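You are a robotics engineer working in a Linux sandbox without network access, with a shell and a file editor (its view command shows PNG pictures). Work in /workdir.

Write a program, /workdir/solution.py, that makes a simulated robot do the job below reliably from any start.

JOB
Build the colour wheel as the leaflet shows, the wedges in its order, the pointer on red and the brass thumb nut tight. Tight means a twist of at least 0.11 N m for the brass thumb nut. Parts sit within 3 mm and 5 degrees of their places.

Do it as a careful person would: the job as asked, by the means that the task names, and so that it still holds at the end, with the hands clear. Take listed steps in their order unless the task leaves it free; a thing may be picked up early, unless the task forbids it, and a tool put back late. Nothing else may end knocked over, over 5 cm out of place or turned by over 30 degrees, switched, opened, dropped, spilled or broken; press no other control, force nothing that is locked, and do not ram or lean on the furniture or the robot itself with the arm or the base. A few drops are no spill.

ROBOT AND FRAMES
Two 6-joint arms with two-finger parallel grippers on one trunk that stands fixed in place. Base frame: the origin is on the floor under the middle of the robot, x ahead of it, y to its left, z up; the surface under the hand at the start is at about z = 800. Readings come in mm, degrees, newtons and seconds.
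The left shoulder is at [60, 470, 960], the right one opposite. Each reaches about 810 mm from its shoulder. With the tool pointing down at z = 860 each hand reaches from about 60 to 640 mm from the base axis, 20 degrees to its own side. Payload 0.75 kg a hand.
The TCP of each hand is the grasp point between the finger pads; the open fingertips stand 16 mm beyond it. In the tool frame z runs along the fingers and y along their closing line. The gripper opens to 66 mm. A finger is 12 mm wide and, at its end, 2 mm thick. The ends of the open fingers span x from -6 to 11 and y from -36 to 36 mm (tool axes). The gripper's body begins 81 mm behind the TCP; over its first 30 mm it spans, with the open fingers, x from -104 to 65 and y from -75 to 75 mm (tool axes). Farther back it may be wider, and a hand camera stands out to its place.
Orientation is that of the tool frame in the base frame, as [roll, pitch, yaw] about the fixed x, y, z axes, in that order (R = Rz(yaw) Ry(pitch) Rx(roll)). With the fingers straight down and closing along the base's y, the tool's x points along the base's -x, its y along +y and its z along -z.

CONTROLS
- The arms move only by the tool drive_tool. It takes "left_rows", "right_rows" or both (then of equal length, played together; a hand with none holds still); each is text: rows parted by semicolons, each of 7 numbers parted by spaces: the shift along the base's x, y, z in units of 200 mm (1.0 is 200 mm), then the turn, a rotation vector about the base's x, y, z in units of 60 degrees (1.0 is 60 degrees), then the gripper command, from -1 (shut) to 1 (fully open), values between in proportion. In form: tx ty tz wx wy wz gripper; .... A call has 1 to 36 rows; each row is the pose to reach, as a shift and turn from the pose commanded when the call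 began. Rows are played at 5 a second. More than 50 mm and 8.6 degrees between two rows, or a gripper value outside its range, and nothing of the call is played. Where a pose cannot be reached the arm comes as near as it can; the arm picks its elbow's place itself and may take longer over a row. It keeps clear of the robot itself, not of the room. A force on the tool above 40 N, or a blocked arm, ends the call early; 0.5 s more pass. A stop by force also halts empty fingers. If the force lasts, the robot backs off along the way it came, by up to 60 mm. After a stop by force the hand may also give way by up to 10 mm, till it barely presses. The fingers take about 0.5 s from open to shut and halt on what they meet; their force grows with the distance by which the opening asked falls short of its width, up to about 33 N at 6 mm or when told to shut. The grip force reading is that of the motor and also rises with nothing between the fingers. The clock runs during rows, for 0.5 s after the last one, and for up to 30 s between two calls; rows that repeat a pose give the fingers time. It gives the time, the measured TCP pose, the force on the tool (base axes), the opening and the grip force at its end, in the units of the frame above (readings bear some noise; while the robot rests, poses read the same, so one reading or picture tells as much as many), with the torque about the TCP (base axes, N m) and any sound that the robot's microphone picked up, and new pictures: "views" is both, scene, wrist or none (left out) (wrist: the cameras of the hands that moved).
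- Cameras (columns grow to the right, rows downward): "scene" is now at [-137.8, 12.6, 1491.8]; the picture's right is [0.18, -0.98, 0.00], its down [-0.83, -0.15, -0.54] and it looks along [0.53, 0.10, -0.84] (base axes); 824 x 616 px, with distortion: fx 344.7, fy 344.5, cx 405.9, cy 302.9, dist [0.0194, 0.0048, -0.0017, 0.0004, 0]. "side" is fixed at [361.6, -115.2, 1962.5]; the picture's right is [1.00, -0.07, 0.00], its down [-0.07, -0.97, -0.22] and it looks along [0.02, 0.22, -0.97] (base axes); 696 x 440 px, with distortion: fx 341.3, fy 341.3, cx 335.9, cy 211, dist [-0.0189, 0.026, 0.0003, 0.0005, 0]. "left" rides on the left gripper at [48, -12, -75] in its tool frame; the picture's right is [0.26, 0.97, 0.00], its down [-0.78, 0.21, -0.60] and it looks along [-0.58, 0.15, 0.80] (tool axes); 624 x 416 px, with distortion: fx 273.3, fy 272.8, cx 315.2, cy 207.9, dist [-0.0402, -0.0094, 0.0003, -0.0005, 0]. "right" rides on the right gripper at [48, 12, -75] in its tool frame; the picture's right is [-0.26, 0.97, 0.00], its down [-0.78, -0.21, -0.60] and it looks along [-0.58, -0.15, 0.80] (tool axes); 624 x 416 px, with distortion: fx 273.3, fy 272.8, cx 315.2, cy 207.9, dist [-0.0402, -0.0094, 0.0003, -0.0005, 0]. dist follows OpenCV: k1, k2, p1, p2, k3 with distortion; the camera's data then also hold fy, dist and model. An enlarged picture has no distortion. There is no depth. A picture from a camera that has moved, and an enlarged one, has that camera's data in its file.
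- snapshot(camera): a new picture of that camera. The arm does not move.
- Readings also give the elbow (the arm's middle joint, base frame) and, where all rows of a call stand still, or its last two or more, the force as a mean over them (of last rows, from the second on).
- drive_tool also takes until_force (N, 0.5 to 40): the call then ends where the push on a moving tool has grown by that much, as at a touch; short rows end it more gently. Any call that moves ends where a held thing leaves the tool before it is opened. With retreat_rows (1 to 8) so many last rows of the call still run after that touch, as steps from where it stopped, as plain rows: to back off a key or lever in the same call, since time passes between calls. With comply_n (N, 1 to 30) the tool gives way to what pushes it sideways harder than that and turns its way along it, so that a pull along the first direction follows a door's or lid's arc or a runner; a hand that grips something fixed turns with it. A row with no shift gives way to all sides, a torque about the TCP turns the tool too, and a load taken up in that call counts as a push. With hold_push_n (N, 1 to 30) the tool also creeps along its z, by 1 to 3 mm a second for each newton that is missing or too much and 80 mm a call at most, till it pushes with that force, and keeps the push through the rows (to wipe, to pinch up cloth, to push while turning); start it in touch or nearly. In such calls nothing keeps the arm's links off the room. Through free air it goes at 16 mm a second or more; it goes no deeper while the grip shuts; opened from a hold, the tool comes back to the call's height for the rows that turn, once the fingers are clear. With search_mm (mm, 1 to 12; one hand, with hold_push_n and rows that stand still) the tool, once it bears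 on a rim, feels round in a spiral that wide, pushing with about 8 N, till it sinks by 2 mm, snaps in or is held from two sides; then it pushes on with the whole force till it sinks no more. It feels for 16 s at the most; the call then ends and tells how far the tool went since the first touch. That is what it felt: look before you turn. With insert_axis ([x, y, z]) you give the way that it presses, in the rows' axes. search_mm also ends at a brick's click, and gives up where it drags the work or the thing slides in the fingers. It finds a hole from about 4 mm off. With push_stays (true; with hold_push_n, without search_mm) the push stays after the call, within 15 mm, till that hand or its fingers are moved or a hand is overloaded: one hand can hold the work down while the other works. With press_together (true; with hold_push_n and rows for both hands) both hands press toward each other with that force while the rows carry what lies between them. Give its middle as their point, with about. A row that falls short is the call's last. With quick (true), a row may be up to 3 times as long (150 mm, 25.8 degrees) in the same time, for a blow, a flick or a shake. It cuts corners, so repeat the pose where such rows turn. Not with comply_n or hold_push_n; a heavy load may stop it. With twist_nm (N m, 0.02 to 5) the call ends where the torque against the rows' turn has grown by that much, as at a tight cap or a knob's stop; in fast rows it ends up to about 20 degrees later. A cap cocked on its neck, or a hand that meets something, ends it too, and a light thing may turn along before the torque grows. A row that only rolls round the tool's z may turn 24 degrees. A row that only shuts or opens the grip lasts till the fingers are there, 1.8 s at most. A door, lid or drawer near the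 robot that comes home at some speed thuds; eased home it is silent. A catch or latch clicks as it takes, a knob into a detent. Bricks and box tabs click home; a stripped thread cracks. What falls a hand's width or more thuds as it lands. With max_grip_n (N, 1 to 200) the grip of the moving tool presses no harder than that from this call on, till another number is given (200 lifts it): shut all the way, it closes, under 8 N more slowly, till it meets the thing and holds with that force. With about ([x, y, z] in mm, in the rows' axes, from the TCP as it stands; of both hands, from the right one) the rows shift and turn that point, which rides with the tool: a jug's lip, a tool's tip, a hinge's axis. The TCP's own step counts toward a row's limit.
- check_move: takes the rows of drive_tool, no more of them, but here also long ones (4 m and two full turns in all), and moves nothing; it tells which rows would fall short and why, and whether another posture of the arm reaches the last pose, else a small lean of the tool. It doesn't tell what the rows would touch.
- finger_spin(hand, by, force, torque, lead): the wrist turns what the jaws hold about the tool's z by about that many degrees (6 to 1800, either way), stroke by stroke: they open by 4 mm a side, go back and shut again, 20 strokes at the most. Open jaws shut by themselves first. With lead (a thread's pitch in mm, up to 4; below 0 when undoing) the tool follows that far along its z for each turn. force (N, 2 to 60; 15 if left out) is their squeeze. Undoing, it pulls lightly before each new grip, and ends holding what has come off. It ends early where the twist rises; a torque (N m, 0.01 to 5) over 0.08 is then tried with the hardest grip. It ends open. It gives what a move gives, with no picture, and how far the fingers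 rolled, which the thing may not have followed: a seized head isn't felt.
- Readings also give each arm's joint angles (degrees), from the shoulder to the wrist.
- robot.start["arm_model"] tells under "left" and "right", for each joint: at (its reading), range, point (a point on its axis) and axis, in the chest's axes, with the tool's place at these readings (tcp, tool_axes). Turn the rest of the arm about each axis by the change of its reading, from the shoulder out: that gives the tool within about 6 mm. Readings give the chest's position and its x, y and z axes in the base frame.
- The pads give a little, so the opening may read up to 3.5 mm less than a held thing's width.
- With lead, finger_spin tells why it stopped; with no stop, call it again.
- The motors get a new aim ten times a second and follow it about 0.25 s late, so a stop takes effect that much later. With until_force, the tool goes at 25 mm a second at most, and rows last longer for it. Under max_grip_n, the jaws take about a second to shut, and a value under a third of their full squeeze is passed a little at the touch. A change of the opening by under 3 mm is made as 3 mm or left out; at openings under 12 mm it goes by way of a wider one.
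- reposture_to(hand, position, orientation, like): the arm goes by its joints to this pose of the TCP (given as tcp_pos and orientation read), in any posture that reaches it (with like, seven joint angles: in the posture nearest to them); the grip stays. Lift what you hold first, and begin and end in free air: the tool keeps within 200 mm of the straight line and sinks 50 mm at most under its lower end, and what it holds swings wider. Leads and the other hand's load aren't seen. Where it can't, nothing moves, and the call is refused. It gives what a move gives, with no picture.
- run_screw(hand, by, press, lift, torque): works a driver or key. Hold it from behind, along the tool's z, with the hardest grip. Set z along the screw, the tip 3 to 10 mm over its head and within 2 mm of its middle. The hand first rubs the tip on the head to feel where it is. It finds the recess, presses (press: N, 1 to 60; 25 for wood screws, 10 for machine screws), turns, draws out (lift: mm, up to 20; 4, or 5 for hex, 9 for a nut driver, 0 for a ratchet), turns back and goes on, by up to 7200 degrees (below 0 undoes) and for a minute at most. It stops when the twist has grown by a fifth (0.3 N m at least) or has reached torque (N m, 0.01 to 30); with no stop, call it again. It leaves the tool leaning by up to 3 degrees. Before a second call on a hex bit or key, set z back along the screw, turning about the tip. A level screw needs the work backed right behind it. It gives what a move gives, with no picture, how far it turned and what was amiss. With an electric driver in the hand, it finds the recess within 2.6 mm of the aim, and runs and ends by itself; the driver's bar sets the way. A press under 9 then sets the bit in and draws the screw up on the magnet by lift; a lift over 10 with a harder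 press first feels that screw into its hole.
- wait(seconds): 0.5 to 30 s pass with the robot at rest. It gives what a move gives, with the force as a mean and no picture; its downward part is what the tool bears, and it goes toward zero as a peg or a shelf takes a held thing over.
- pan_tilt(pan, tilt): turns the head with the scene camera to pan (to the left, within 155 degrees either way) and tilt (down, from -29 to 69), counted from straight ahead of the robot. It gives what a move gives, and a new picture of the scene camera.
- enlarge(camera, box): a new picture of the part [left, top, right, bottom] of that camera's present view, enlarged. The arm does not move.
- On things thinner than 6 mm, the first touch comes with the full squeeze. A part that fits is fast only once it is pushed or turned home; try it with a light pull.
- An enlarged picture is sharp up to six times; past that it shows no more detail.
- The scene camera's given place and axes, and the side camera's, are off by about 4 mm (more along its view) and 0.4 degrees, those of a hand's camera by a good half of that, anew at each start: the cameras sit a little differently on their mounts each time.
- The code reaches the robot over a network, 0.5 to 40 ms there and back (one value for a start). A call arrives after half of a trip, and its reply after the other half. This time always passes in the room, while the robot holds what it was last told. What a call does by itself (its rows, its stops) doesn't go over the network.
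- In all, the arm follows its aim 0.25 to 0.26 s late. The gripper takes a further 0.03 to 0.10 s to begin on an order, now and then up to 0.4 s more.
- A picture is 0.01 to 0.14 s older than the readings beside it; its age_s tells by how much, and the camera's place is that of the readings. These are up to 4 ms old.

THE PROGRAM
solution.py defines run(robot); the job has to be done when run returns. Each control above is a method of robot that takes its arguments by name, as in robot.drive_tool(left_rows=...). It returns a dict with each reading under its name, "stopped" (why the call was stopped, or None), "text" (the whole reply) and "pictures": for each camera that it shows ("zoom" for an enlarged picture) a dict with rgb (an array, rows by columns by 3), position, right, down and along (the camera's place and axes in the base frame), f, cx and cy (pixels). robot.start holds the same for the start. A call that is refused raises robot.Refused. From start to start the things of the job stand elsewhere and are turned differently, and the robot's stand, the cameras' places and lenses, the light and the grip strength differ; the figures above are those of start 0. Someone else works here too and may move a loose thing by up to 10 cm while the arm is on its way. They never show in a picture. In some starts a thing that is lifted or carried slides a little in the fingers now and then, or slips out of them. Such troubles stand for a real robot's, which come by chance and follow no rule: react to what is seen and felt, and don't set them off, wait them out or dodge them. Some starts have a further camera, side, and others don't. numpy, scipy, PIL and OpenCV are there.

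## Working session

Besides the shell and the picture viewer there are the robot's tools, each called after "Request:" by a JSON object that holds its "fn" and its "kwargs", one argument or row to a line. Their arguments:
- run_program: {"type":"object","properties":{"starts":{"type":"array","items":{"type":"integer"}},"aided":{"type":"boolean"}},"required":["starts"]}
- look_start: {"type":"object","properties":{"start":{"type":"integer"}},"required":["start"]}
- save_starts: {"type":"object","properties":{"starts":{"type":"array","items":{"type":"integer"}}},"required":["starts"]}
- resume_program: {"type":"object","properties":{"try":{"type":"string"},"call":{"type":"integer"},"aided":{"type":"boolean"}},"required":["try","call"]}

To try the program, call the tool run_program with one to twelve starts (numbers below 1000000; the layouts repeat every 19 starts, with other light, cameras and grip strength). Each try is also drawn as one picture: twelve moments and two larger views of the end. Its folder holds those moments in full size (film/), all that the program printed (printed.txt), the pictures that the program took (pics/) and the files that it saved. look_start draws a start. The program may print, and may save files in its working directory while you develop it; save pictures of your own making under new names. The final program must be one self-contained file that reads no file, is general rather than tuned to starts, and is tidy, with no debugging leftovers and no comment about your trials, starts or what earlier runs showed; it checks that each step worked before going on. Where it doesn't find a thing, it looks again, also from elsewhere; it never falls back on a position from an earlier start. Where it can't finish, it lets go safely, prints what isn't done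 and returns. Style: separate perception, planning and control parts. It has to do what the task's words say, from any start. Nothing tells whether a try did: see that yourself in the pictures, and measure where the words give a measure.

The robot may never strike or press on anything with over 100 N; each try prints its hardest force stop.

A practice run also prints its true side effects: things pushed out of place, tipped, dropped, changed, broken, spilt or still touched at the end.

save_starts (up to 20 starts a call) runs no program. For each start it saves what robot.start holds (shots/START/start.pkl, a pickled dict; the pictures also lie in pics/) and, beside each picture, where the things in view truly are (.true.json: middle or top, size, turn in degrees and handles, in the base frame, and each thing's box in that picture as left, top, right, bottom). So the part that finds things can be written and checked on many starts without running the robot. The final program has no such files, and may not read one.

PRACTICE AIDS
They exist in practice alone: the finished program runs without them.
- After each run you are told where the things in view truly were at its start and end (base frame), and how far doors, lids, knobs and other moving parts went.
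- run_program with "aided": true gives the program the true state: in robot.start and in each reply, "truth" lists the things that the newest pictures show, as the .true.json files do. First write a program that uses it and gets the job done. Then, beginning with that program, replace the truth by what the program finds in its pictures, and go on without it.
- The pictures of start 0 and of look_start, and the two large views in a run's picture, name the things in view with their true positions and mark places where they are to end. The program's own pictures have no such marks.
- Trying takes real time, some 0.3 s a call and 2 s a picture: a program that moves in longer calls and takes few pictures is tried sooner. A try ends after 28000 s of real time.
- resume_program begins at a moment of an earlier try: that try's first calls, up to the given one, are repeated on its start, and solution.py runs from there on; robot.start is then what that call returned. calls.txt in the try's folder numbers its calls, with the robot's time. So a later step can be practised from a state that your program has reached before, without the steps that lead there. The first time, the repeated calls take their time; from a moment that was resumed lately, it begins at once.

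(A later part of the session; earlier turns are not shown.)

```bash
cd /workdir/dev; cat e_hand.py e_hand2.py q_arm.py dbg.py
```

```text
def finger_edges(gap):
    """Points, tangents and outward directions of the finger edges that a hand camera sees."""
    outward = np.where(np.abs(FINGER.tangents[:, :1]) > 0.9, UP,
                       np.where(FINGER.points[:, :1] < 0, [-1.0, 0, 0], [1.0, 1.0, 0]))
    edges = Edges(FINGER.points, FINGER.tangents, outward, FINGER.kinds)
    both = [edges.moved(pose) for pose in finger_poses(np.eye(4), gap)]
    return [np.vstack([getattr(side, field) for side in both])
            for field in ("points", "tangents", "outward")]


def find_mount(views, mount, gap):
    """Correct the camera's place on the gripper by where the fingers show in its pictures."""
    view = views[0]
    bright = np.mean([np.log(v.image.max(axis=2) + 25.0) for v in views], axis=0)
    points, tangents, outward = finger_edges(gap)

    def pixels_at(offset, nudge=0.0):
        return view.project(apply(view.pose @ inverse(mount), points - offset + nudge))

    run = unit(pixels_at(0.0, 0.1 * tangents) - pixels_at(0.0))
    normals = np.column_stack([run[:, 1], -run[:, 0]])
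    normals *= np.sign(np.sum((pixels_at(0.0, 0.1 * outward) - pixels_at(0.0)) * normals, 1))[:, None]
    best = np.zeros(3)
    for step, count, width in ((1.0, 8, 2.5), (0.4, 3, 1.2), (0.15, 3, 1.0)):
        blurred = cv2.GaussianBlur(bright, (0, 0), width / 2)
        grid = best + step * np.array(list(itertools.product(range(-count, count + 1), repeat=3)))
        pixels = np.array([pixels_at(offset) for offset in grid])
        rise = sample(blurred, pixels + width * normals) - sample(blurred, pixels - width * normals)
        score = (rise / (np.abs(rise) + 0.4)).mean(axis=1)
        best = grid[score.argmax()]
    return shift(best) @ mount, score.max()


def track_tray(view, scene, covers=(), window=8.0):
    """Fit the tray, with what is on it, near where it is believed to be."""
    model, sigma = scene.wheel(covers), [30, 30, 30, 8, 8, 8]
    fits = [refine(view, model, scene.tray, 7, scene.tray, [3, 3, 2, 0.8, 0.8, 1.0])]
    if fits[0].support < 0.78 or window > 10:
        guesses = [shift(0, 0, z) @ turn_about(view.eye, yaw * UP) @ scene.tray
                   for yaw in ((0, -3, 3, -6, 6) if window > 10 else (0,)) for z in (0, -6, 6)]
        found = slide_search(view, model, guesses, int(2 * window * view.scale(scene.tray[:3, 3])), 4)
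        fits += [refine(view, model, refine(view, model, pose, 14, pose, sigma).pose, 4, pose, sigma)
                 for _, pose in found[:3]]
    return max(fits, key=lambda fit: fit.support)


def follow_tray(view, scene):
    """Fit the tray after it may have been dragged a little on the board."""
    model, sigma = scene.wheel(), [20, 20, 1.0, 0.5, 0.5, 6]
    guesses = [scene.tray @ turn_z(yaw) for yaw in range(-9, 5, 2)]
    found = slide_search(view, model, guesses, int(14 * view.scale(scene.tray[:3, 3])), 3)
    return max((refine(view, model, pose, 10, scene.tray, sigma)
                for pose in [scene.tray] + [pose for _, pose in found[:3]]), key=lambda fit: fit.support)


def track_part(view, part, pose, window, covers=()):
    """Fit a part near where it is believed to be; gives the merit and the fit."""
    middle = pose[:3, 3]
    if part.solid is NUT:
        guesses = [pose] + [shift(middle) @ attitude for attitude in attitudes(part, False)]
    elif window < 8:
        guesses = [pose]
    else:
        guesses = [shift(depth * unit(middle - view.eye)) @ turn_about(middle, yaw * UP) @ pose
                   for depth in (0, -9, 9) for yaw in ((0,) if part.round else (0, -7, 7))]
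    return best_fit(view, part, guesses, window, [20, 20, 10, 8, 8, 8], covers,
                    keep=8 if part.solid is NUT else 3)


def track_held(view, part, tool, held, search):
    """Fit a part in the fingers; its pose is counted in the tool's frame."""
    view, sigma = view.seen_from(tool), [6, 1, 6, 3, 8, 4]

    def fitted(pose, reach):
        fit = refine(view, model_of(part), pose, reach, shift(0, -pose[1, 3], 0) @ pose, sigma)
        fit.pose = same_way_round(part, fit.pose, held)
        return merit_of(view, part, fit) * ramp(abs(fit.pose[1, 3]), 6, 2), fit

    results = [fitted(held, 8)]
    if search or results[0][1].support < 0.7:
        guesses = [shift(0, 0, depth) @ turn_about([PAD_X, 0, 10], [0, lean, 0]) @ held
                   for depth in (-4, 0, 4, 9, 14) for lean in (0, -8, 8, -18, 18)]
        found = slide_search(view, model_of(part), guesses, int(9 * view.scale(held[:3, 3])), 3)
        results += [fitted(pose, 10) for _, pose in found[:5]]
    return max(results, key=lambda result: result[0] + 0.04 * (result is results[0]))


def same_way_round(part, pose, like):
    """For a round part, the pose spun about its axis to be most like another."""
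    if not part.round:
        return pose
    return make_pose(turn(swing(like[:3, 2], pose[:3, 2]))[:3, :3] @ like[:3, :3], pose[:3, 3])


def misfit(view, part, pose, like):
    """By how many mm, across the line of sight, two poses of a part differ at the most."""
    points = np.zeros((1, 3)) if part.round else part.solid.corners
    gaps = view.project(apply(pose, points)) - view.project(apply(like, points))
    return np.linalg.norm(gaps, axis=1).max() / view.scale(like[:3, 3])


def seen_on_tray(view, scene, part, tray):
    """A part's pose on the tray if it is in its place, else None.

    The pointer may be turned in its place, and the nut may stand higher on the thread.
    """
    covers = [(TRAY, tray)] + [(other.solid, tray @ other.on_tray) for other in scene.parts
                               if other is not part and other.on_tray is not None]
    places, window, sigma = [part.seat], 5.0, [4, 4, 3, 4, 4, 4]
    if part.solid is POINTER:
        places = [turn_z(yaw) @ part.seat for yaw in range(0, 360, 4)]
        window, sigma = 2.5, [2, 2, 2, 2, 2, 6]
    elif part.solid is NUT:
        places = [shift(0, 0, z) @ part.seat for z in np.arange(0, THREAD_LENGTH + 2, 1.5)]
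        window, sigma = 4.0, [2, 2, 4, 1, 1, 1]
    merit, fit = best_fit(view, part, [tray @ place for place in places], window, sigma, covers)
    found = inverse(tray) @ fit.pose
    if part.solid is POINTER:
        places = [turn_z(yaw_of(found)) @ part.seat]
    off, rise = min((misfit(view, part, fit.pose, tray @ place), abs((found - place)[2, 3]))
                    for place in places)
    LOG("seat", view, scene, part, tray, covers, merit, fit, off)
    if merit < 0.4 or off > (2.8 if part.solid is WEDGE else 3.5) or rise > 6.0:
        return None
    return shift(found[:3, 3]) if part.solid is NUT else places[0]


# =============================================================================
# Control: one arm
# =============================================================================

class Trouble(Exception):
    """A step did not go as planned."""


class Arm:
    """Moves one soft arm accurately, and looks through its camera."""

    LEAST_STEP = np.array([0.03, 0.03, 0.06, 0.10, 0.10, 0.15])
    SCATTER = np.array([0.07, 0.10, 0.15, 0.12, 0.12, 0.12])

    def __init__(self, robot, name):
        self.robot, self.name = robot, name
        self.kin = Kinematics(robot.start["arm_model"][name],
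                              np.array(robot.start["chest position"]))
        self.side = np.sign(self.kin.shoulder[1])
        self.note(robot.start)
        self.lens = View(robot.start["pictures"][name])
        self.mount = self.given_mount = inverse(self.read) @ self.lens.pose
        self.grip = 1.0
        self.lag_trim = np.zeros((2, 6))
        self.lose_aim()

    def note(self, reply):
        turned = Rotation.from_euler("xyz", reply[self.name + "_orientation"], degrees=True)
        self.read = make_pose(turned.as_matrix(), reply[self.name + "_tcp_pos"])
        self.gap = reply[self.name + "_finger_gap"]
        self.reply = reply

    @property
    def tool(self):
        return self.kin.truly(self.read)

    def look(self, around=None, radius=0.0):
        """A picture of the hand's camera; enlarged around a point, if one is given."""
        if around is None:
            picture = self.robot.snapshot(camera=self.name)["pictures"][self.name]
        else:
            points = around + radius * np.vstack([np.eye(3), -np.eye(3)])
            box = self.lens.box(apply(self.lens.pose @ inverse(self.tool @ self.mount), points))
            picture = self.robot.enlarge(camera=self.name, box=box)["pictures"]["zoom"]
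        view = View(picture)
        self.read = view.pose @ inverse(self.given_mount)
        self.place(view)
        return view

    def place(self, view):
        """Put a picture just taken where the camera is believed to be."""
        view.pose = self.tool @ self.mount
        view.covers = [(FINGER, pose) for pose in finger_poses(self.tool, self.gap)]

    def lag(self, angles):
        """How far each joint's aim has to be ahead of it, going backward and going forward."""
        _, shoulder, elbow = np.radians(angles[:3])
        reach = self.kin.upper * np.sin(shoulder) + self.kin.fore * np.sin(shoulder + elbow)
        return self.lag_trim + [[-0.13, -0.15 - 0.005 * reach, -0.8, -0.18, -0.22, -0.17],
                                [0.13, 0.4 - 0.0014 * reach, 0.1, 0.18, 0.18, 0.17]]

    def lose_aim(self):
        angles = self.kin.solve(self.read)
        self.aim, self.aim_known = self.kin.forward(angles + self.lag(angles).mean(axis=0)), False

    def regain_aim(self):
        """Give the motors an absolute aim, since rows only ever count from the last one."""
        self.lose_aim()
        euler = Rotation.from_matrix(self.aim[:3, :3]).as_euler("xyz", degrees=True)
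        self.note(self.robot.reposture_to(hand=self.name, position=self.aim[:3, 3].tolist(),
                                          orientation=euler.tolist()))
        self.aim_known = True

    def play(self, aims, turn_limit=8.4, **options):
        """Send aims as rows, in as many calls as they need."""
        rows, last = [], self.aim
        for aim in aims:
            move, rotvec = difference(aim, last)
            count = int(max(np.linalg.norm(move) / 48, np.linalg.norm(rotvec) / turn_limit)) + 1
            rows += [blend(last, aim, (i + 1) / count) for i in range(count)]
            last = aim
        for first in range(0, len(rows), 36):
            batch = rows[first:first + 36]
            text = ";".join(" ".join(f"{v:.6f}" for v in (*move / 200, *rotvec / 60, self.grip))
                            for move, rotvec in (difference(row, self.aim) for row in batch))
            self.note(self.robot.drive_tool(**{self.name + "_rows": text}, **options))
            self.aim = batch[-1]
            short = [key for key in self.reply if "out of reach" in key]
            if self.reply["stopped"] or short:
                self.aim, self.aim_known = self.read, False
                raise Trouble(f"the {self.name} arm stopped early: {self.reply['stopped'] or short[0]}")

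    def steer(self, targets, free=True):
        """Take the joints through these angles, each aimed ahead by its friction and its load."""
        start, aim = self.kin.solve(self.read), self.kin.solve(self.aim)
        at, way, aims, joints = start, np.full(6, -1), [], np.arange(6)
        for angles in targets:
            moves = np.abs(angles - at) > self.LEAST_STEP
            way = np.where(moves, angles > at, way)
            lag = self.lag(angles)[way, joints]
            if not aims:
                aims.append(np.where(moves, aim + 0.85 * (at + lag - aim), aim))
            at, aim = np.where(moves, angles, at), np.where(moves, angles + lag, aim)
            aims.append(aim)
        self.play([self.kin.forward(angles) for angles in aims + [aim]])
        if free and self.aim_known:
            miss = np.clip(at - self.kin.solve(self.read), -0.5, 0.5)
            self.lag_trim[way, joints] += 0.4 * miss * (way >= 0)
            self.lag_trim = np.clip(self.lag_trim, -6 * self.SCATTER, 6 * self.SCATTER)

    def follow(self, path, speed, free=True):
        """Go along a path of poses at up to so many millimetres a row, easing in and out."""
        path = [self.tool, *path]
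        spans = [max(np.linalg.norm(move), 4.5 * np.linalg.norm(rotvec), 1e-6)
                 for move, rotvec in map(difference, path[1:], path)]
        marks, done, poses = np.r_[0, np.cumsum(spans)], 0.0, []
        while done < marks[-1]:
            left = marks[-1] - done
            done = min(done + min(speed, 3.0 + done, 1.2 + 0.55 * left), marks[-1])
            i = min(np.searchsorted(marks, done, side="right"), len(spans)) - 1
            poses.append(blend(path[i], path[i + 1], (done - marks[i]) / spans[i]))
        self.steer(self.kin.solve(self.kin.as_read(np.array(poses))), free)

    def line(self, goal, speed=8.0, free=True):
        self.follow([goal], speed, free)

    def settle(self, goal, tolerance=0.7, tries=5, weights=(1.0, 1.0, 0.45, 0.7, 0.7, 1.1)):
        """Work the tool onto the goal with the fewest joints, since each moves only in jerks."""
        weights = np.array(weights)
        for _ in range(tries):
            error = weights * np.concatenate(difference(goal, self.tool))
            if np.linalg.norm(error) < 1.3 * tolerance and np.linalg.norm(error[:2]) < tolerance:
                return
            angles = self.kin.solve(self.read)
            slopes = weights[:, None] * np.column_stack([np.concatenate(difference(
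                self.kin.truly(self.kin.forward(angles + 0.1 * unit_step)), self.tool)) / 0.1
                for unit_step in np.eye(6)])
            noise = np.square(slopes * self.SCATTER).sum(axis=0)
            choices = []
            for used in np.array(list(itertools.product((0, 1), repeat=6))[1:]):
                step = np.linalg.solve((slopes * used).T @ (slopes * used) + 0.02 * np.eye(6),
                                       (slopes * used).T @ error)
                step *= np.abs(step) > self.LEAST_STEP
                if step.any():
                    choices.append((np.sum((error - slopes @ step) ** 2) + noise @ (step != 0), step))
            if not choices:
                return
            self.steer([angles + min(choices, key=lambda choice: choice[0])[1]])

    def bear(self, push):
        """Without moving, aim the shoulder so many mm beyond where the tool would start to sink."""
        angles = self.kin.solve(self.read)
        lag = self.lag(angles)
        aim = angles + lag.mean(axis=0)
        reach = np.linalg.norm((self.read[:3, 3] - self.kin.shoulder)[:2])
        aim[1] = angles[1] + lag[1, 1] + np.degrees(push / reach)
        self.play([self.kin.forward(aim)])

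    def set_gap(self, gap):
        self.grip = float(np.clip(2 * gap / FULL_GAP - 1, -1, 1))
        self.play([self.aim] * 2)

    def shut(self, force=200):
        self.grip = -1.0
        self.play([self.aim] * 2, max_grip_n=force)

    def rise(self, height):
        self.line(self.kin.within_reach(shift(height * UP) @ self.tool, 9.0))

    def roll(self, angle, step, **options):
        """Turn the wrist alone, so many degrees a row."""
        count = int(abs(angle) / step) + 1
        self.play([self.aim @ turn_z(angle * (i + 1) / count) for i in range(count)], 23.5, **options)

    def roll_to(self, wrist):
        self.roll(wrist - self.kin.solve(self.aim)[5], 23)

    def wind(self, angle, twist):
        """Roll until the twist has grown by so much; tells whether it has."""
        try:
            self.roll(angle, 20, twist_nm=twist)
        except Trouble:
            if "torque" not in str(self.reply["stopped"]):
                raise
            return True
        return False

    def twist(self):
        """The torque with which the wrist, at rest, presses clockwise."""
        readings = []
        for _ in range(2):
            self.play([self.aim] * 2)
            readings.append(-self.read[:3, 2] @ self.reply[self.name + "_torque"])
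        LOG("twist", self, readings)
        return np.mean(readings)


import pickle,time,traceback
np.set_printoptions(precision=1,suppress=True,linewidth=220)
_N=[0]; _TXT=open('log.txt','w'); _CLOCK=[0]
def say(*a):
    print(*a,file=_TXT,flush=True)
def tname(part): return {'hub':'grey hub','pointer':'white pointer','nut':'brass thumb nut'}.get(part.name,part.name+' wedge')
def _save(tag,view,models,extra=None):
    _N[0]+=1; n='d%03d_%s'%(_N[0],tag); im=np.ascontiguousarray(view.raw['rgb'][:,:,::-1]).copy()
    for v,m,T,col in models:
        for _,e,px,nr in m.visible(v,T):
            for u in px: cv2.circle(im,tuple(u.round().astype(int)),1,col,-1)
    cv2.imwrite(n+'.jpg',im)
    p=dict(view.raw); p['rgb']=cv2.imencode('.png',p['rgb'])[1]
    pickle.dump(dict(pic=p,pose=view.pose,covers=[c[1] for c in view.covers],**(extra or {})),open(n+'.pkl','wb')); return _N[0]
_vi=View.__init__
def _init(s,p): _vi(s,p); s.raw=p
View.__init__=_init
def D(a,b): d,w=difference(a,b); return '%s %s'%(d,w)
def LOG(kind,*a):
    if kind=='survey': part,m,f=a; say('survey',part.name,'%.2f'%m,f and f.pose[:3,3],f and '%.0f'%tilt_of(f.pose))
    if kind=='plan':
        part,s=a; say('== plan',part.name,s.arm and s.arm.name,'%.1f'%s.cost,'take lean %.0f gap %.0f'%(lean_of(s.take),s.gap) if s.take is not None else '','spot %s tilt %.0f'%(s.spot[:3,3],tilt_of(s.spot)) if s.spot is not None else 'seat')
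    if kind=='tray':
        j,arm,v,f,cov=a; n=_save('tray',v,[(v,j.scene.wheel(cov),f.pose,(0,255,0))],dict(tray=j.scene.tray,fit=f.pose,tool=arm.tool,on={p.name:p.on_tray for p in j.scene.parts},load=j.load and j.load.name,held=j.held)); say(n,'tray',arm.name[0],'%.2f %d'%(f.support,f.count),D(f.pose,j.scene.tray),'t',arm.reply['clock'])
    if kind=='part':
        arm,v,p,m,f=a; n=_save(p.name,v,[(v,model_of(p),f.pose,(0,255,0))],dict(name=p.name,prior=p.pose,fit=f.pose)); say(n,'part',p.name,'%.2f/%.2f'%(m,f.support),f.pose[:3,3],'tilt %.1f'%tilt_of(f.pose),D(f.pose,p.pose))
    if kind=='held':
        j,arm,v,m,f=a; n=_save('held_'+j.load.name,v,[(v,model_of(j.load),arm.tool@f.pose,(255,255,0))],dict(name=j.load.name,tool=arm.tool,prior=j.held,fit=f.pose)); say(n,'held','%.2f/%.2f %d'%(m,f.support,f.count),f.pose[:3,3],D(f.pose,j.held),'gap',arm.gap)
    if kind=='at': arm,T=a; say('   at',D(arm.tool,T),'F',arm.reply[arm.name+'_ft_force'])
    if kind=='shut': arm,w=a; say('   shut',arm.gap,w,arm.reply[arm.name+'_grip_force'])
    if kind=='snap':
        j,arm,tag=a; v=arm.look(); cov=[(j.load.solid,arm.tool@j.held)]; f=track_tray(v,j.scene,cov); m,h=track_held(v,j.load,arm.tool,j.held,False)
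        rel=inverse(f.pose@j.load.seat)@arm.tool@h.pose
        n=_save(tag,v,[(v,j.scene.wheel(cov),f.pose,(0,255,0)),(v,model_of(j.load),arm.tool@h.pose,(255,255,0))],dict(name=j.load.name,tray=f.pose,tool=arm.tool,held=h.pose,on={p.name:p.on_tray for p in j.scene.parts})); say(n,tag,'rel',D(rel,np.eye(4)),'traymove',(f.pose-j.scene.tray)[:3,3],'%.2f %.2f'%(f.support,m),'F',arm.reply[arm.name+'_ft_force'])
    if kind=='seat':
        v,sc,p,tray,cov,m,f,off=a; n=_save('seat_'+p.name,v,[(v,model_of(p,cov),f.pose,(0,255,0))],dict(name=p.name,tray=tray,fit=f.pose,on={p.name:p.on_tray for p in sc.parts})); say(n,'SEAT',p.name,'%.2f/%.2f'%(m,f.support),'off %.1f'%off,D(inverse(tray@p.seat)@f.pose,np.eye(4)))
    if kind=='wheel':
        j,v,f=a; n=_save('wheel',v,[(v,j.scene.wheel(),f.pose,(0,255,0))],dict(fit=f.pose,on={p.name:p.on_tray for p in j.scene.parts})); say(n,'wheel %.2f %d'%(f.support,f.count),f.pose[:3,3],'yaw %.1f'%yaw_of(f.pose))
    if kind=='sighting':
        v,p,m,f=a; n=_save('sight_'+p.name,v,[(v,model_of(p),f.pose,(0,255,0))] if f else [],dict(name=p.name)); say(n,'sighting',p.name,'%.2f'%m,f and f.pose[:3,3],f and '%.0f'%tilt_of(f.pose))
    if kind=='pic':
        arm,tag=a; say(_save(tag,arm.look(),[]),tag)
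    if kind=='step':
        j,s=a; checkpoint(j,s.__name__)
    if kind=='trouble': say('TROUBLE',a[0])
    if kind=='twist':
        arm,r=a; say('   twist %.3f %.3f'%tuple(r),'lag %.2f'%(arm.kin.solve(arm.aim)-arm.kin.solve(arm.read))[5],'Fz',arm.reply[arm.name+'_ft_force'][2],'gap',arm.gap,arm.tool[:3,3])
    if kind=='nut':
        arm,tag=a; r=arm.reply; h=arm.name; say('   nut',tag,'q6 %.0f lean %.1f Tw %.2f Fz %.1f gap %.1f'%(arm.kin.solve(arm.read)[5],lean_of(arm.tool),arm.read[:3,2]@r[h+'_torque'],r[h+'_ft_force'][2],arm.gap),arm.tool[:3,3])
    if kind=='say': say(*a)
class Spy:
    def __init__(s,robot,n=0): s._r=robot; s.n=n; s.start=robot.start; s.Refused=robot.Refused
    def __getattr__(s,name):
        f=getattr(s._r,name)
        def g(**k):
            r=f(**k); s.n+=1
            for key in r:
                if 'sound' in key or 'heard' in key: say('   SOUND',s.n,name,r[key])
            if r.get('stopped'): say('   STOP',s.n,name,r['stopped'])
            return r
        return g
def checkpoint(job,tag=''):
    st=dict(more=[dict(takes=p.takes,set_downs=p.set_downs) for p in job.scene.parts],parts=[(p.pose,p.on_tray) for p in job.scene.parts],tray=job.scene.tray,board=job.scene.board,busy=job.busy and job.busy.name,load=job.load and job.load.name,held=job.held,cal=[a.name for a in job.calibrated],
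      extra={k:v for k,v in job.__dict__.items() if k not in('robot','scene','arms','busy','load','held','calibrated','hub','pointer','nut')},
      arms=[{**{k:v for k,v in a.__dict__.items() if k not in('robot','kin','lens','reply')},'kin':a.kin.__dict__,'lens':{**a.lens.raw,'rgb':a.lens.raw['rgb'].shape},'reply':{k:v for k,v in a.reply.items() if k!='pictures'}} for a in job.arms])
    pickle.dump(st,open('ck_%d.pkl'%job.robot.n,'wb')); say('CHECKPOINT',job.robot.n,tag,'t',max(a.reply['clock'] for a in job.arms),'cpu %.0f'%time.process_time())
def restore(robot,run,n):
    import glob
    st=pickle.load(open(glob.glob('/workdir/runs/%s/ck_%d.pkl'%(run,n))[0],'rb')); job=Job.__new__(Job); job.robot=Spy(robot,n); job.scene=Scene(); job.arms=[]
    for p,(a,b) in zip(job.scene.parts,st['parts']): p.pose,p.on_tray=a,b
    [p.__dict__.update(x) for p,x in zip(job.scene.parts,st.get('more',[]))]; job.scene.tray,job.scene.board=st['tray'],st['board']; job.__dict__.update(st['extra']); job.hub,job.pointer,job.nut=job.scene.parts[-3:]
    for d in st['arms']:
        a=Arm.__new__(Arm); k=Kinematics.__new__(Kinematics); k.__dict__.update(d['kin']); a.__dict__.update(d); a.kin=k; a.lens=View({**d['lens'],'rgb':np.zeros(d['lens']['rgb'],np.uint8)}); a.robot=job.robot; job.arms.append(a)
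    job.calibrated=[a for a in job.arms if a.name in st['cal']]
    job.busy={a.name:a for a in job.arms}.get(st['busy']); job.load={p.name:p for p in job.scene.parts}.get(st['load']); job.held=st['held']; return job
def finish(job):
    try: job.build()
    except Exception: say(traceback.format_exc()); print('CRASH'); job.troubled=True
    job.leave(); print('undone',job.undone()); say('END undone',job.undone(),'cpu %.0f'%time.process_time())
```

```bash
cd /workdir/dev; cat b_shapes.py c_track.py
```

```text
# =============================================================================
# Solids
# =============================================================================

SHARP, SMOOTH, HOLE, RIM, OUTLINE, CREASE = range(6)


class Hull:
    """A convex solid, kept as its corners and its face planes."""

    def __init__(self, corners):
        self.corners = np.asarray(corners, float)
        planes = ConvexHull(self.corners).equations
        self.planes = planes[np.unique(planes.round(4), axis=0, return_index=True)[1]]

    def distance(self, points):
        """About how far outside the solid the points lie (below zero inside)."""
        return (points @ self.planes[:, :3].T + self.planes[:, 3]).max(axis=-1)

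    def hides(self, eye, points, grow):
        """Which points the solid, grown by so much, covers from the eye."""
        start = self.planes[:, :3] @ eye + self.planes[:, 3] - grow
        slope = (points - eye) @ self.planes[:, :3].T
        cross = -start / np.where(np.abs(slope) < 1e-9, 1e-9, slope)
        enter = np.where(slope <= -1e-9, cross, 0.0).max(axis=1)
        leave = np.where(slope > -1e-9, cross, 1.0).min(axis=1)
        return np.maximum(enter, 0) < np.minimum(leave, 1)


def raised(outline, z):
    return np.column_stack([outline, np.full(len(outline), z)])


def prism_hull(outline, low, high):
    return Hull(np.vstack([raised(outline, low), raised(outline, high)]))


def edge_rows(a, b, first, second, kind, spacing):
    """Samples along an edge: point, tangent, the two faces' normals and the kind."""
    length = np.linalg.norm(b - a)
    margin = 1.5 if length > 8 else 0.0
    count = max(1, round((length - 2 * margin) / spacing))
    steps = margin + (np.arange(count) + 0.5) * (length - 2 * margin) / count
    return [np.r_[a + step * unit(b - a), unit(b - a), first, second, kind] for step in steps]


def prism_rows(outline, low, high, spacing, hole=0.0):
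    """Edge samples of an anticlockwise outline drawn out along z."""
    starts = raised(outline, 0.0)
    ends = np.roll(starts, -1, axis=0)
    normals = np.cross(unit(ends - starts), UP)
    rows = []
    for z, lid in ((low, -UP), (high, UP)):
        for a, b, normal in zip(starts, ends, normals):
            rows += edge_rows(a + z * UP, b + z * UP, lid, normal, SHARP, spacing)
        if hole:
            rows += [np.r_[hole * d + z * UP, np.cross(UP, d), lid, -d, HOLE]
                     for d in raised(circle(1.0, 16), 0.0)]
    for corner, before, after in zip(starts, np.roll(normals, 1, axis=0), normals):
        if np.cross(before, after)[2] > 0:
            rows += edge_rows(corner + low * UP, corner + high * UP, before, after,
                              SHARP if before @ after < 0.8 else SMOOTH, spacing)
    return rows


def lathe_rows(profile, kinds):
    """Edge samples of a profile (radius, z) turned about z, with a kind for each inner corner."""
    rows = []
    for before, corner, after, kind in zip(profile, profile[1:], profile[2:], kinds):
        count = 16 if kind == HOLE else 36
        line = np.array([(radius, 0, z) for radius, z in (before, corner, after)], float)
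        first, second = np.cross(unit(np.diff(line, axis=0)), [0, 1, 0])
        if kind == HOLE and not first[2]:
            first, second = second, first
        for spin in (turn_z(angle) for angle in np.arange(count) * 360.0 / count):
            if kind is not None:
                rows.append(np.r_[apply(spin, [line[1], [0, 1, 0], first, second]).ravel(), kind])
            if corner[0] == after[0] and kind != HOLE:
                sides = [apply(spin, heading(side * 180 / count)) for side in (-1, 1)]
                rows += edge_rows(*apply(spin, line[1:]), *sides, SMOOTH, 2.0)
    return rows


class Edges:
    """The edge samples that an eye can see, in the solid's frame."""

    def __init__(self, points, tangents, outward, kinds):
        self.points, self.tangents, self.outward, self.kinds = points, tangents, outward, kinds

    def only(self, keep):
        return Edges(self.points[keep], self.tangents[keep], self.outward[keep], self.kinds[keep])

    def moved(self, pose):
        return Edges(apply(pose, self.points), self.tangents @ pose[:3, :3].T,
                     self.outward @ pose[:3, :3].T, self.kinds)


class Solid:
    """A rigid thing: samples of its edges, and the convex pieces that it is made of."""

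    def __init__(self, rows, hulls, bevel=0.0):
        rows = np.array(rows)
        self.points, self.tangents, self.first, self.second = np.split(rows[:, :12], 4, axis=1)
        self.kinds = rows[:, 12].astype(int)
        self.hulls, self.bevel = hulls, bevel
        self.corners = np.vstack([hull.corners for hull in hulls])
        self.probes = np.vstack([self.points, self.corners])
        self.radius = np.linalg.norm(self.corners, axis=1).max()

    def edges(self, eye):
        sight = unit(eye - self.points)
        first, second = (np.sum(sight * normal, axis=1) for normal in (self.first, self.second))
        outline = (self.kinds <= SMOOTH) & ((first > 0) != (second > 0))
        crease = (self.kinds == SHARP) & (np.minimum(first, second) > 0.12)
        hole = (self.kinds == HOLE) & (first > 0.3)
        rim = (self.kinds == RIM) & ((second < 0) | (second > 0.3))
        outward = self.first + self.second
        graze = unit(np.cross(self.tangents, sight))
        graze *= np.sign(np.sum(graze * outward, axis=1))[:, None]
        corner = outward / (1 + np.sum(self.first * self.second, axis=1))[:, None]
        rounding = np.where(outline[:, None], graze, unit(outward)) - corner
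        points = self.points + self.bevel * rounding * (outline | crease)[:, None]
        kinds = np.where(outline, OUTLINE, np.where(crease, CREASE, self.kinds))
        edges = Edges(points, self.tangents, np.where(outline[:, None], graze, self.second), kinds)
        edges = edges.only(outline | crease | hole | rim)
        if len(self.hulls) > 1 or rim.any():
            edges = edges.only(~self.hides(eye, edges.points, -self.bevel - 0.3))
        return edges

    def hides(self, eye, points, grow):
        return np.any([hull.hides(eye, points, grow) for hull in self.hulls], axis=0)

    def distance(self, points):
        return np.min([hull.distance(points) for hull in self.hulls], axis=0)

    def lowest(self, pose):
        return apply(pose, self.corners)[:, 2].min()

    def highest(self, pose):
        return apply(pose, self.corners)[:, 2].max()


# =============================================================================
# The kit, and what the leaflet shows
# =============================================================================

TABLE_Z = 800.0
WORK_AREA = np.array([[130.0, -720.0], [780.0, 720.0]])
BOARD_SIZE = np.array([224.0, 800.0, 9.0])
BOARD_Z = TABLE_Z + BOARD_SIZE[2]
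PLATE = 15.0
WALL = 6.0
POST_SHOULDER, POST_TOP = 38.0, 53.0
TRAY_APOTHEM = 96.0
POCKET_IN, POCKET_OUT = 42.9, 91.35
WEDGE_LENGTH, WEDGE_NARROW, WEDGE_HEIGHT = 47.0, 15.5, 22.0
HUB_RADIUS, HUB_HEIGHT = 25.0, 28.0
POINTER_HEIGHT = 10.0
NUT_RADIUS, NUT_HEAD, NUT_COLLAR = 14.0, 10.0, 6.0
THREAD_LENGTH = 8.0
WEDGE_ORDER = ("red", "orange", "yellow", "green", "teal", "blue", "purple", "pink")


def tray_solid():
    """The wheel's base: origin on the post's axis at the pockets' floor, x toward red."""
    spoke = 1.35 / np.cos(np.pi / 8)
    pocket = [(x, side * (x * np.tan(np.pi / 8) - spoke)) for x, side in
              ((POCKET_IN, -1), (POCKET_OUT, -1), (POCKET_OUT, 1), (POCKET_IN, 1))]
    loops = [apply(turn_z(45 * i), raised(pocket, WALL)) for i in range(8)]
    loops += [raised(octagon(39.3), WALL), raised(octagon(TRAY_APOTHEM)[::-1], WALL)]
    rows = [row for loop in loops for a, b in zip(loop, np.roll(loop, -1, axis=0))
            for row in edge_rows(a, b, UP, np.cross(UP, unit(b - a)), RIM, 4.0)]
    return Solid(rows, [prism_hull(octagon(TRAY_APOTHEM), -PLATE, WALL),
                        prism_hull(octagon(6.0), 0.0, POST_SHOULDER),
                        prism_hull(octagon(4.0), POST_SHOULDER, POST_TOP)])


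def wedge_solid():
    """Origin in the middle, x toward the wide end."""
    x, half = WEDGE_LENGTH / 2, WEDGE_HEIGHT / 2
    wide = WEDGE_NARROW + WEDGE_LENGTH * np.tan(np.pi / 8)
    outline = [(-x, -WEDGE_NARROW), (x, -wide), (x, wide), (-x, WEDGE_NARROW)]
    return Solid(prism_rows(outline, -half, half, 3.0), [prism_hull(outline, -half, half)], 0.8)


def hub_solid():
    half = HUB_HEIGHT / 2
    return Solid(prism_rows(circle(HUB_RADIUS), -half, half, 3.0),
                 [prism_hull(circle(HUB_RADIUS, 24), -half, half)], 0.6)


def pointer_solid():
    """Origin in the middle of the hole, x toward the tip."""
    half = POINTER_HEIGHT / 2
    arc = np.array([15.0 * heading(angle)[:2] for angle in np.linspace(36.87, 143.13, 10)])
    tail, tip = [(-34, 9), (-34, -9)], [(66, -1.5), (66, 1.5)]
    pieces = [circle(15.0, 16), tail + [(0, -9), (0, 9)], tip + [(12, 9), (12, -9)]]
    return Solid(prism_rows([*tip, *arc, *tail, *-arc], -half, half, 3.0, hole=6.5),
                 [prism_hull(piece, -half, half) for piece in pieces])


def nut_solid():
    """Origin in the middle of the knurled, chamfered head, the collar below it."""
    top, bottom = NUT_HEAD / 2, -NUT_HEAD / 2 - NUT_COLLAR
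    head = [(NUT_RADIUS - 1, top), (NUT_RADIUS, top - 1), (NUT_RADIUS, 1 - top), (NUT_RADIUS - 1, -top)]
    profile = [(4.3, 0), (4.3, top), *head, (8, -top), (8, bottom), (4.3, bottom), (4.3, 0)]
    rows = lathe_rows(profile, [HOLE, SHARP, SMOOTH, SMOOTH, SHARP, None, SHARP, HOLE])
    return Solid(rows, [Hull(np.vstack([raised(circle(radius, 16), z) for radius, z in head])),
                        prism_hull(circle(8.0, 16), bottom, -top)])


def board_solid():
    x, y, z = BOARD_SIZE / 2
    outline = [(-x, -y), (x, -y), (x, y), (-x, y)]
    return Solid(prism_rows(outline, -z, z, 8.0), [prism_hull(outline, -z, z)])


TRAY, WEDGE, HUB, POINTER, NUT, BOARD = (
    tray_solid(), wedge_solid(), hub_solid(), pointer_solid(), nut_solid(), board_solid())


class Part:
    """A piece of the kit: its shape and seat, where it was last seen, and how it was handled."""

    def __init__(self, name, solid, seat):
        self.name, self.solid, self.seat = name, solid, seat
        self.round = solid in (HUB, NUT)
        self.pose = None
        self.on_tray = None
        self.takes, self.set_downs = [], 0


def kit():
    """The parts in the leaflet's order: red at the far side, then clockwise, then the stack."""
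    ring = shift((POCKET_IN + POCKET_OUT) / 2, 0, WEDGE_HEIGHT / 2)
    nut_z = HUB_HEIGHT + POINTER_HEIGHT + NUT_COLLAR + NUT_HEAD / 2
    return [Part(name, WEDGE, turn_z(-45 * i) @ ring) for i, name in enumerate(WEDGE_ORDER)] + [
        Part("hub", HUB, shift(0, 0, HUB_HEIGHT / 2)),
        Part("pointer", POINTER, shift(0, 0, HUB_HEIGHT + POINTER_HEIGHT / 2)),
        Part("nut", NUT, shift(0, 0, nut_z))]


# =============================================================================
# The gripper
# =============================================================================

FULL_GAP = 66.0
TIP_Z = 16.1
PAD_X = 3.6
FINGER_TIP = np.array([(-1.3, 0, TIP_Z), (8.6, 0, TIP_Z), (8.6, 1.5, TIP_Z), (-1.3, 1.5, TIP_Z)])
FINGER_WAIST = np.array([(-9.2, 0, -20), (19.0, 0, -20), (15.8, 16.8, -20), (-6.0, 16.8, -20)])
FINGER_ROOT = np.array([(-17, 3, -56), (24, 3, -56), (26, 34, -56), (-17, 34, -56)])
KNUCKLE = np.array([(x, y, z) for x in (-17, 27) for y in (6, 36) for z in (-42, -81)], float)


def finger_solid():
    """The finger on the +y side, in the tool's frame, with the gripper shut."""
    rows = (edge_rows(FINGER_TIP[0], FINGER_WAIST[0], UP, UP, SHARP, 2.0)
            + edge_rows(FINGER_TIP[0], FINGER_TIP[1], UP, UP, SHARP, 1.0)
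            + edge_rows(FINGER_TIP[2], FINGER_WAIST[2], UP, UP, SHARP, 2.0))
    return Solid(rows, [Hull(np.vstack([FINGER_TIP, FINGER_WAIST])),
                        Hull(np.vstack([FINGER_WAIST, FINGER_ROOT])), Hull(KNUCKLE)])


FINGER = finger_solid()
BODY = Hull(list(itertools.product((-104, 65), (-75, 75), (-81, -140))))


def finger_poses(tool, gap):
    """Frames of the two fingers; the second is the mirror image of the first."""
    return [tool @ np.diag([1.0, side, 1.0, 1.0]) @ shift(0, gap / 2, 0) for side in (1, -1)]


# =============================================================================
# Perception: pictures, colours, and fitting solids to them
# =============================================================================

HUES = {"red": (-8, 10), "orange": (16, 33), "yellow": (44, 64), "green": (85, 125),
        "teal": (155, 190), "blue": (212, 232), "purple": (255, 295), "pink": (-42, -14),
        "nut": (34, 50)}


def ramp(value, zero, one):
    return np.clip((value - zero) / (one - zero), 0.0, 1.0)


def likeness(image, name):
    """From 0 to 1, how well each pixel's colour suits the named part."""
    hue, saturation, value = cv2.split(cv2.cvtColor(image / 255.0, cv2.COLOR_RGB2HSV))
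    if name == "hub":
        return ramp(saturation, 0.38, 0.22) * ramp(value, 0.10, 0.25)
    if name == "pointer":
        return ramp(saturation, 0.40, 0.22) * ramp(value, 0.15, 0.60)
    low, high = HUES[name]
    off = np.abs(wrap(hue - (low + high) / 2)) - (high - low) / 2
    suits = ramp(off, 7.0, 0.0) * ramp(value, 0.04, 0.10)
    if name == "orange":
        excess = image[..., 0] - image[..., 1]
        return suits * np.maximum(ramp(excess, 42, 66), ramp(excess / (image[..., 0] + 8), .33, .45))
    if name == "nut":
        glare = ramp(value, 0.74, 0.86) * np.maximum(ramp(off, 22.0, 15.0), ramp(saturation, 0.15, 0.08))
        return np.maximum(suits * ramp(saturation, 0.50, 0.72), 0.6 * glare)
    return suits * ramp(saturation, *((0.28, 0.50) if name == "yellow" else (0.12, 0.26)))


class View:
    """A picture with its camera."""

    def __init__(self, picture):
        self.image = cv2.GaussianBlur(picture["rgb"].astype(np.float32), (0, 0), 0.7)
        self.height, self.width = self.image.shape[:2]
        red, green, blue = cv2.split(np.log(self.image + 25.0))
        self.tones = cv2.merge([(red + green + blue) / 3, 1.8 * (red - green), 1.3 * (blue - green)])
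        axes = np.column_stack([picture["right"], picture["down"], picture["along"]])
        self.pose = make_pose(Rotation.from_matrix(axes).as_matrix(), picture["position"])
        self.focal = np.array([picture["f"], picture.get("fy", picture["f"])], float)
        self.centre = np.array([picture["cx"], picture["cy"]], float)
        self.dist = np.array(picture.get("dist", np.zeros(5)), float)
        self.covers = []
        self._likeness, self._steps = {}, {}

    @property
    def eye(self):
        return self.pose[:3, 3]

    def seen_from(self, frame):
        """The same picture, with all places counted in another frame."""
        view, back = copy.copy(self), inverse(frame)
        view.pose = back @ self.pose
        view.covers = [(solid, back @ pose) for solid, pose in self.covers]
        return view

    def box(self, points):
        """A box in the picture, of the picture's own shape, that holds these points."""
        size = np.array([self.width, self.height])
        pixels = np.clip(self.project(points), 0, size)
        half = size * np.clip((np.ptp(pixels, axis=0) / size).max(), 1 / 6, 1.0) / 2
        middle = np.clip((pixels.min(axis=0) + pixels.max(axis=0)) / 2, half, size - half)
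        return [int(round(v)) for v in (*(middle - half), *(middle + half))]

    def project(self, points):
        points = (np.atleast_2d(points) - self.eye) @ self.pose[:3, :3]
        xy = points[:, :2] / np.maximum(points[:, 2:], 1.0)
        if self.dist.any():
            k1, k2, p1, p2, k3 = self.dist
            x, y = xy.T
            r2 = np.minimum(x * x + y * y, 2.8)
            xy = (xy * (1 + r2 * (k1 + r2 * (k2 + r2 * k3)))[:, None]
                  + np.column_stack([2 * p1 * x * y + p2 * (r2 + 2 * x * x),
                                     2 * p2 * x * y + p1 * (r2 + 2 * y * y)]))
        return xy * self.focal + self.centre

    def rays(self, pixels):
        matrix = np.diag([*self.focal, 1.0])
        matrix[:2, 2] = self.centre
        xy = cv2.undistortPoints(np.array(pixels, float).reshape(-1, 1, 2), matrix, self.dist)[:, 0]
        return unit(raised(xy, 1.0) @ self.pose[:3, :3].T)

    def on_level(self, pixels, z):
        """The points at height z that these pixels show."""
        rays = self.rays(pixels)
        return self.eye + rays * ((z - self.eye[2]) / np.minimum(rays[:, 2], -1e-3))[:, None]

    def scale(self, point):
        """Pixels to the millimetre at a point."""
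        return self.focal[0] / max((point - self.eye) @ self.pose[:3, 2], 20.0)

    def inside(self, pixels, margin=3):
        return np.all((pixels >= margin) & (pixels < [self.width - margin, self.height - margin]),
                      axis=-1)

    def hidden(self, points, covers):
        hidden = np.zeros(len(points), bool)
        for solid, pose in self.covers + list(covers):
            local = inverse(pose)
            hidden |= solid.hides(apply(local, self.eye), apply(local, points),
                                  1.3 if solid is WEDGE else 0.9)
        return hidden

    def likeness(self, name):
        if name not in self._likeness:
            self._likeness[name] = likeness(self.image, name).astype(np.float32)
        return self._likeness[name]

    def steps(self, slack):
        """For each of eight directions, how clearly an edge runs across it near each pixel."""
        if slack not in self._steps:
            tones = cv2.GaussianBlur(self.tones, (0, 0), 0.8)
            dx, dy = (cv2.Sobel(tones, cv2.CV_32F, *order) / 8 for order in ((1, 0), (0, 1)))
            xx, xy, yy = ((a * b).sum(axis=2) for a, b in ((dx, dx), (dx, dy), (dy, dy)))
            kernel = cv2.getStructuringElement(cv2.MORPH_ELLIPSE, (2 * slack + 1,) * 2)
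            self._steps[slack] = []
            for c, s in circle(1.0, 16)[:8]:
                along = np.maximum(c * c * xx + 2 * c * s * xy + s * s * yy, 0)
                step = np.sqrt(along) - 1.5 * np.sqrt(np.maximum(xx + yy - along, 0))
                step = np.maximum(step, 0).astype(np.float32)
                step = cv2.dilate(step / (step + 0.04), kernel)
                self._steps[slack].append(cv2.GaussianBlur(step, (0, 0), 0.5 * slack + 0.3))
        return self._steps[slack]


def sample(image, pixels):
    pixels = pixels.astype(np.float32)
    return cv2.remap(image, pixels[..., 0], pixels[..., 1], cv2.INTER_LINEAR,
                     borderMode=cv2.BORDER_REPLICATE)


class Model:
    """Solids that are fixed to each other, each with its colour's name and its pose."""

    def __init__(self, members, covers=()):
        self.members, self.covers = members, list(covers)

    def visible(self, view, pose):
        """For each member: its name, its visible edges, their pixels and outward normals."""
        placed = [(solid, pose @ local) for _, solid, local in self.members]
        for i, (name, solid, _) in enumerate(self.members):
            edges = solid.edges(apply(inverse(placed[i][1]), view.eye)).moved(placed[i][1])
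            others = [other for j, other in enumerate(placed) if j != i]
            edges = edges.only(view.inside(view.project(edges.points))
                               & ~view.hidden(edges.points, self.covers + others))
            if len(edges.points):
                pixels = view.project(edges.points)
                run = unit(view.project(edges.points + 0.1 * edges.tangents) - pixels)
                normals = np.column_stack([run[:, 1], -run[:, 0]])
                out = view.project(edges.points + 0.1 * edges.outward) - pixels
                normals *= np.where(np.sum(out * normals, axis=1) < 0, -1, 1)[:, None]
                yield name, edges, pixels, normals


def model_of(part, covers=()):
    return Model([(part.name, part.solid, np.eye(4))], covers)


def slide_search(view, model, poses, window, slack):
    """Shift each pose in the picture to where edges and colour agree; best first."""
    steps, results = view.steps(slack), []
    size = 2 * window + 1
    for pose in poses:
        total, count = np.zeros((size, size), np.float32), 0
        for name, edges, pixels, normals in model.visible(view, pose):
            bins = np.round(np.arctan2(normals[:, 1], normals[:, 0]) / (np.pi / 8)).astype(int) % 8
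            stride = max(1, len(pixels) // 80)
            for i in range(0, len(pixels), stride):
                patch = window_of(steps[bins[i]], pixels[i], size)
                if name and edges.kinds[i] == OUTLINE:
                    colour, depth = view.likeness(name), (slack + 2.5) * normals[i]
                    inner = window_of(colour, pixels[i] - depth, size)
                    outer = window_of(colour, pixels[i] + depth, size)
                    patch = 0.6 * patch + 0.5 * inner - 0.3 * outer
                total += stride * patch
                count += stride
        if count >= 12:
            row, column = np.unravel_index(total.argmax(), total.shape)
            middle = np.clip(view.project(pose[:3, 3])[0], 0, [view.width, view.height])
            before, after = view.rays([middle, middle + [column - window, row - window]])
            moved = pose.copy()
            moved[:3, 3] += (after - before) * np.linalg.norm(pose[:3, 3] - view.eye)
            results.append((total.max() / (count + 10), moved))
    return sorted(results, key=lambda result: -result[0])


def window_of(image, pixel, size):
    return cv2.getRectSubPix(image, (size, size), (round(pixel[0]), round(pixel[1])))


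def nearest_edges(view, name, kinds, pixels, normals, reach):
    """Along each normal, the offset of the most likely edge, and its strength."""
    offsets = np.arange(-np.ceil(reach) - 2.5, np.ceil(reach) + 2.6, 0.5)
    line = pixels[:, None] + offsets[None, :, None] * normals[:, None]
    tones = sample(view.tones, line)
    change = tones[:, 7:-3] - tones[:, 3:-7]
    change[..., 0] *= np.where(kinds == OUTLINE, 0.7, 1.5)[:, None]
    strength = np.linalg.norm(change, axis=2)
    darkening = (kinds == RIM) | (kinds == HOLE)
    if darkening.any():
        bright = sample(view.image, line).sum(axis=2)
        drop = (bright[:, 3:-7] - bright[:, 7:-3]) / (bright.max(axis=1, keepdims=True) + 60)
        strength[darkening] = 1.5 * np.maximum(drop[darkening], 0)
    merit = strength / (strength + 0.25)
    if name:
        colour = sample(view.likeness(name), line)
        inner, outer = colour[:, :-10], colour[:, 10:]
        merit *= np.where((kinds == OUTLINE)[:, None], (0.35 + 0.65 * inner) * (1 - 0.6 * outer),
                          np.where((kinds == CREASE)[:, None],
                                   0.35 + 0.65 * np.minimum(inner, outer), 1.0))
    offsets = offsets[5:-5]
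    peak = np.zeros(strength.shape, bool)
    peak[:, 1:-1] = (strength[:, 1:-1] >= strength[:, :-2]) & (strength[:, 1:-1] > strength[:, 2:])
    merit *= peak * np.exp(-0.5 * (offsets / reach) ** 2)
    best, rows = np.clip(merit.argmax(axis=1), 1, len(offsets) - 2), np.arange(len(pixels))
    before, at, after = (strength[rows, best + step] for step in (-1, 0, 1))
    fine = 0.25 * (before - after) / np.minimum(before - 2 * at + after, -1e-6)
    return offsets[best] + np.clip(fine, -0.3, 0.3), at * peak[rows, best]


class Fit:
    """A fitted pose, with the share of its visible edges that the picture bears out."""

    def __init__(self, pose, support=0.0, count=0, spread=None):
        self.pose, self.support, self.count = pose, support, count
        self.spread = np.full(6, np.inf) if spread is None else spread


def refine(view, model, pose, reach, prior, sigma):
    """Pull the model's edges onto the picture's, held by a prior pose of that spread."""
    fit = Fit(pose)
    for reach in [max(reach * share, 2.0) for share in (1, 0.8, 0.6, 0.45, 0.3, 0.2)] + [2.0]:
        found = [(edges.points, pixels, normals,
                  *nearest_edges(view, name, edges.kinds, pixels, normals, reach))
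                 for name, edges, pixels, normals in model.visible(view, pose)]
        if not found:
            return Fit(pose)
        points, pixels, normals, offsets, strength = map(np.concatenate, zip(*found))
        slope = np.column_stack([np.sum((view.project(points + 0.1 * axis) - pixels) * normals, 1)
                                 for axis in np.eye(3)]) / 0.1
        jacobian = np.hstack([slope, np.radians(np.cross(points - pose[:3, 3], slope))])
        trust = ramp(strength, 0.04, 0.16)
        pull, firmness = np.concatenate(difference(prior, pose)), 1.0 / np.square(sigma)
        step, tolerance = np.zeros(6), max(0.6, reach / 4)
        for _ in range(5):
            misfit = (offsets - jacobian @ step) / tolerance
            weights = trust / (1 + misfit ** 2) ** 2 / (2 * tolerance) ** 2
            normal = jacobian.T @ (weights[:, None] * jacobian) + np.diag(firmness)
            step = np.linalg.solve(normal, jacobian.T @ (weights * offsets) + firmness * pull)
        pose = shift(step[:3]) @ turn_about(pose[:3, 3], step[3:]) @ pose
        agree = trust * ramp(np.abs(offsets - jacobian @ step), 1.6, 0.6)
        fit = Fit(pose, agree.mean(), int(agree.sum()), np.sqrt(np.diag(np.linalg.inv(normal))))
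    return fit


def colour_share(view, part, pose):
    """How much of the part's outline has the part's colour just inside it, and not outside."""
    for name, edges, pixels, normals in model_of(part).visible(view, pose):
        outline = edges.kinds == OUTLINE
        if outline.any():
            depths = np.array([-2.0, -1.0, 1.5]) * max(view.scale(pose[:3, 3]), 2.0)
            line = pixels[outline, None] + depths[None, :, None] * normals[outline, None]
            deep, shallow, outer = sample(view.likeness(name), line).T
            return float(np.mean(np.maximum(deep, shallow) - 0.5 * outer))
    return 0.0
```

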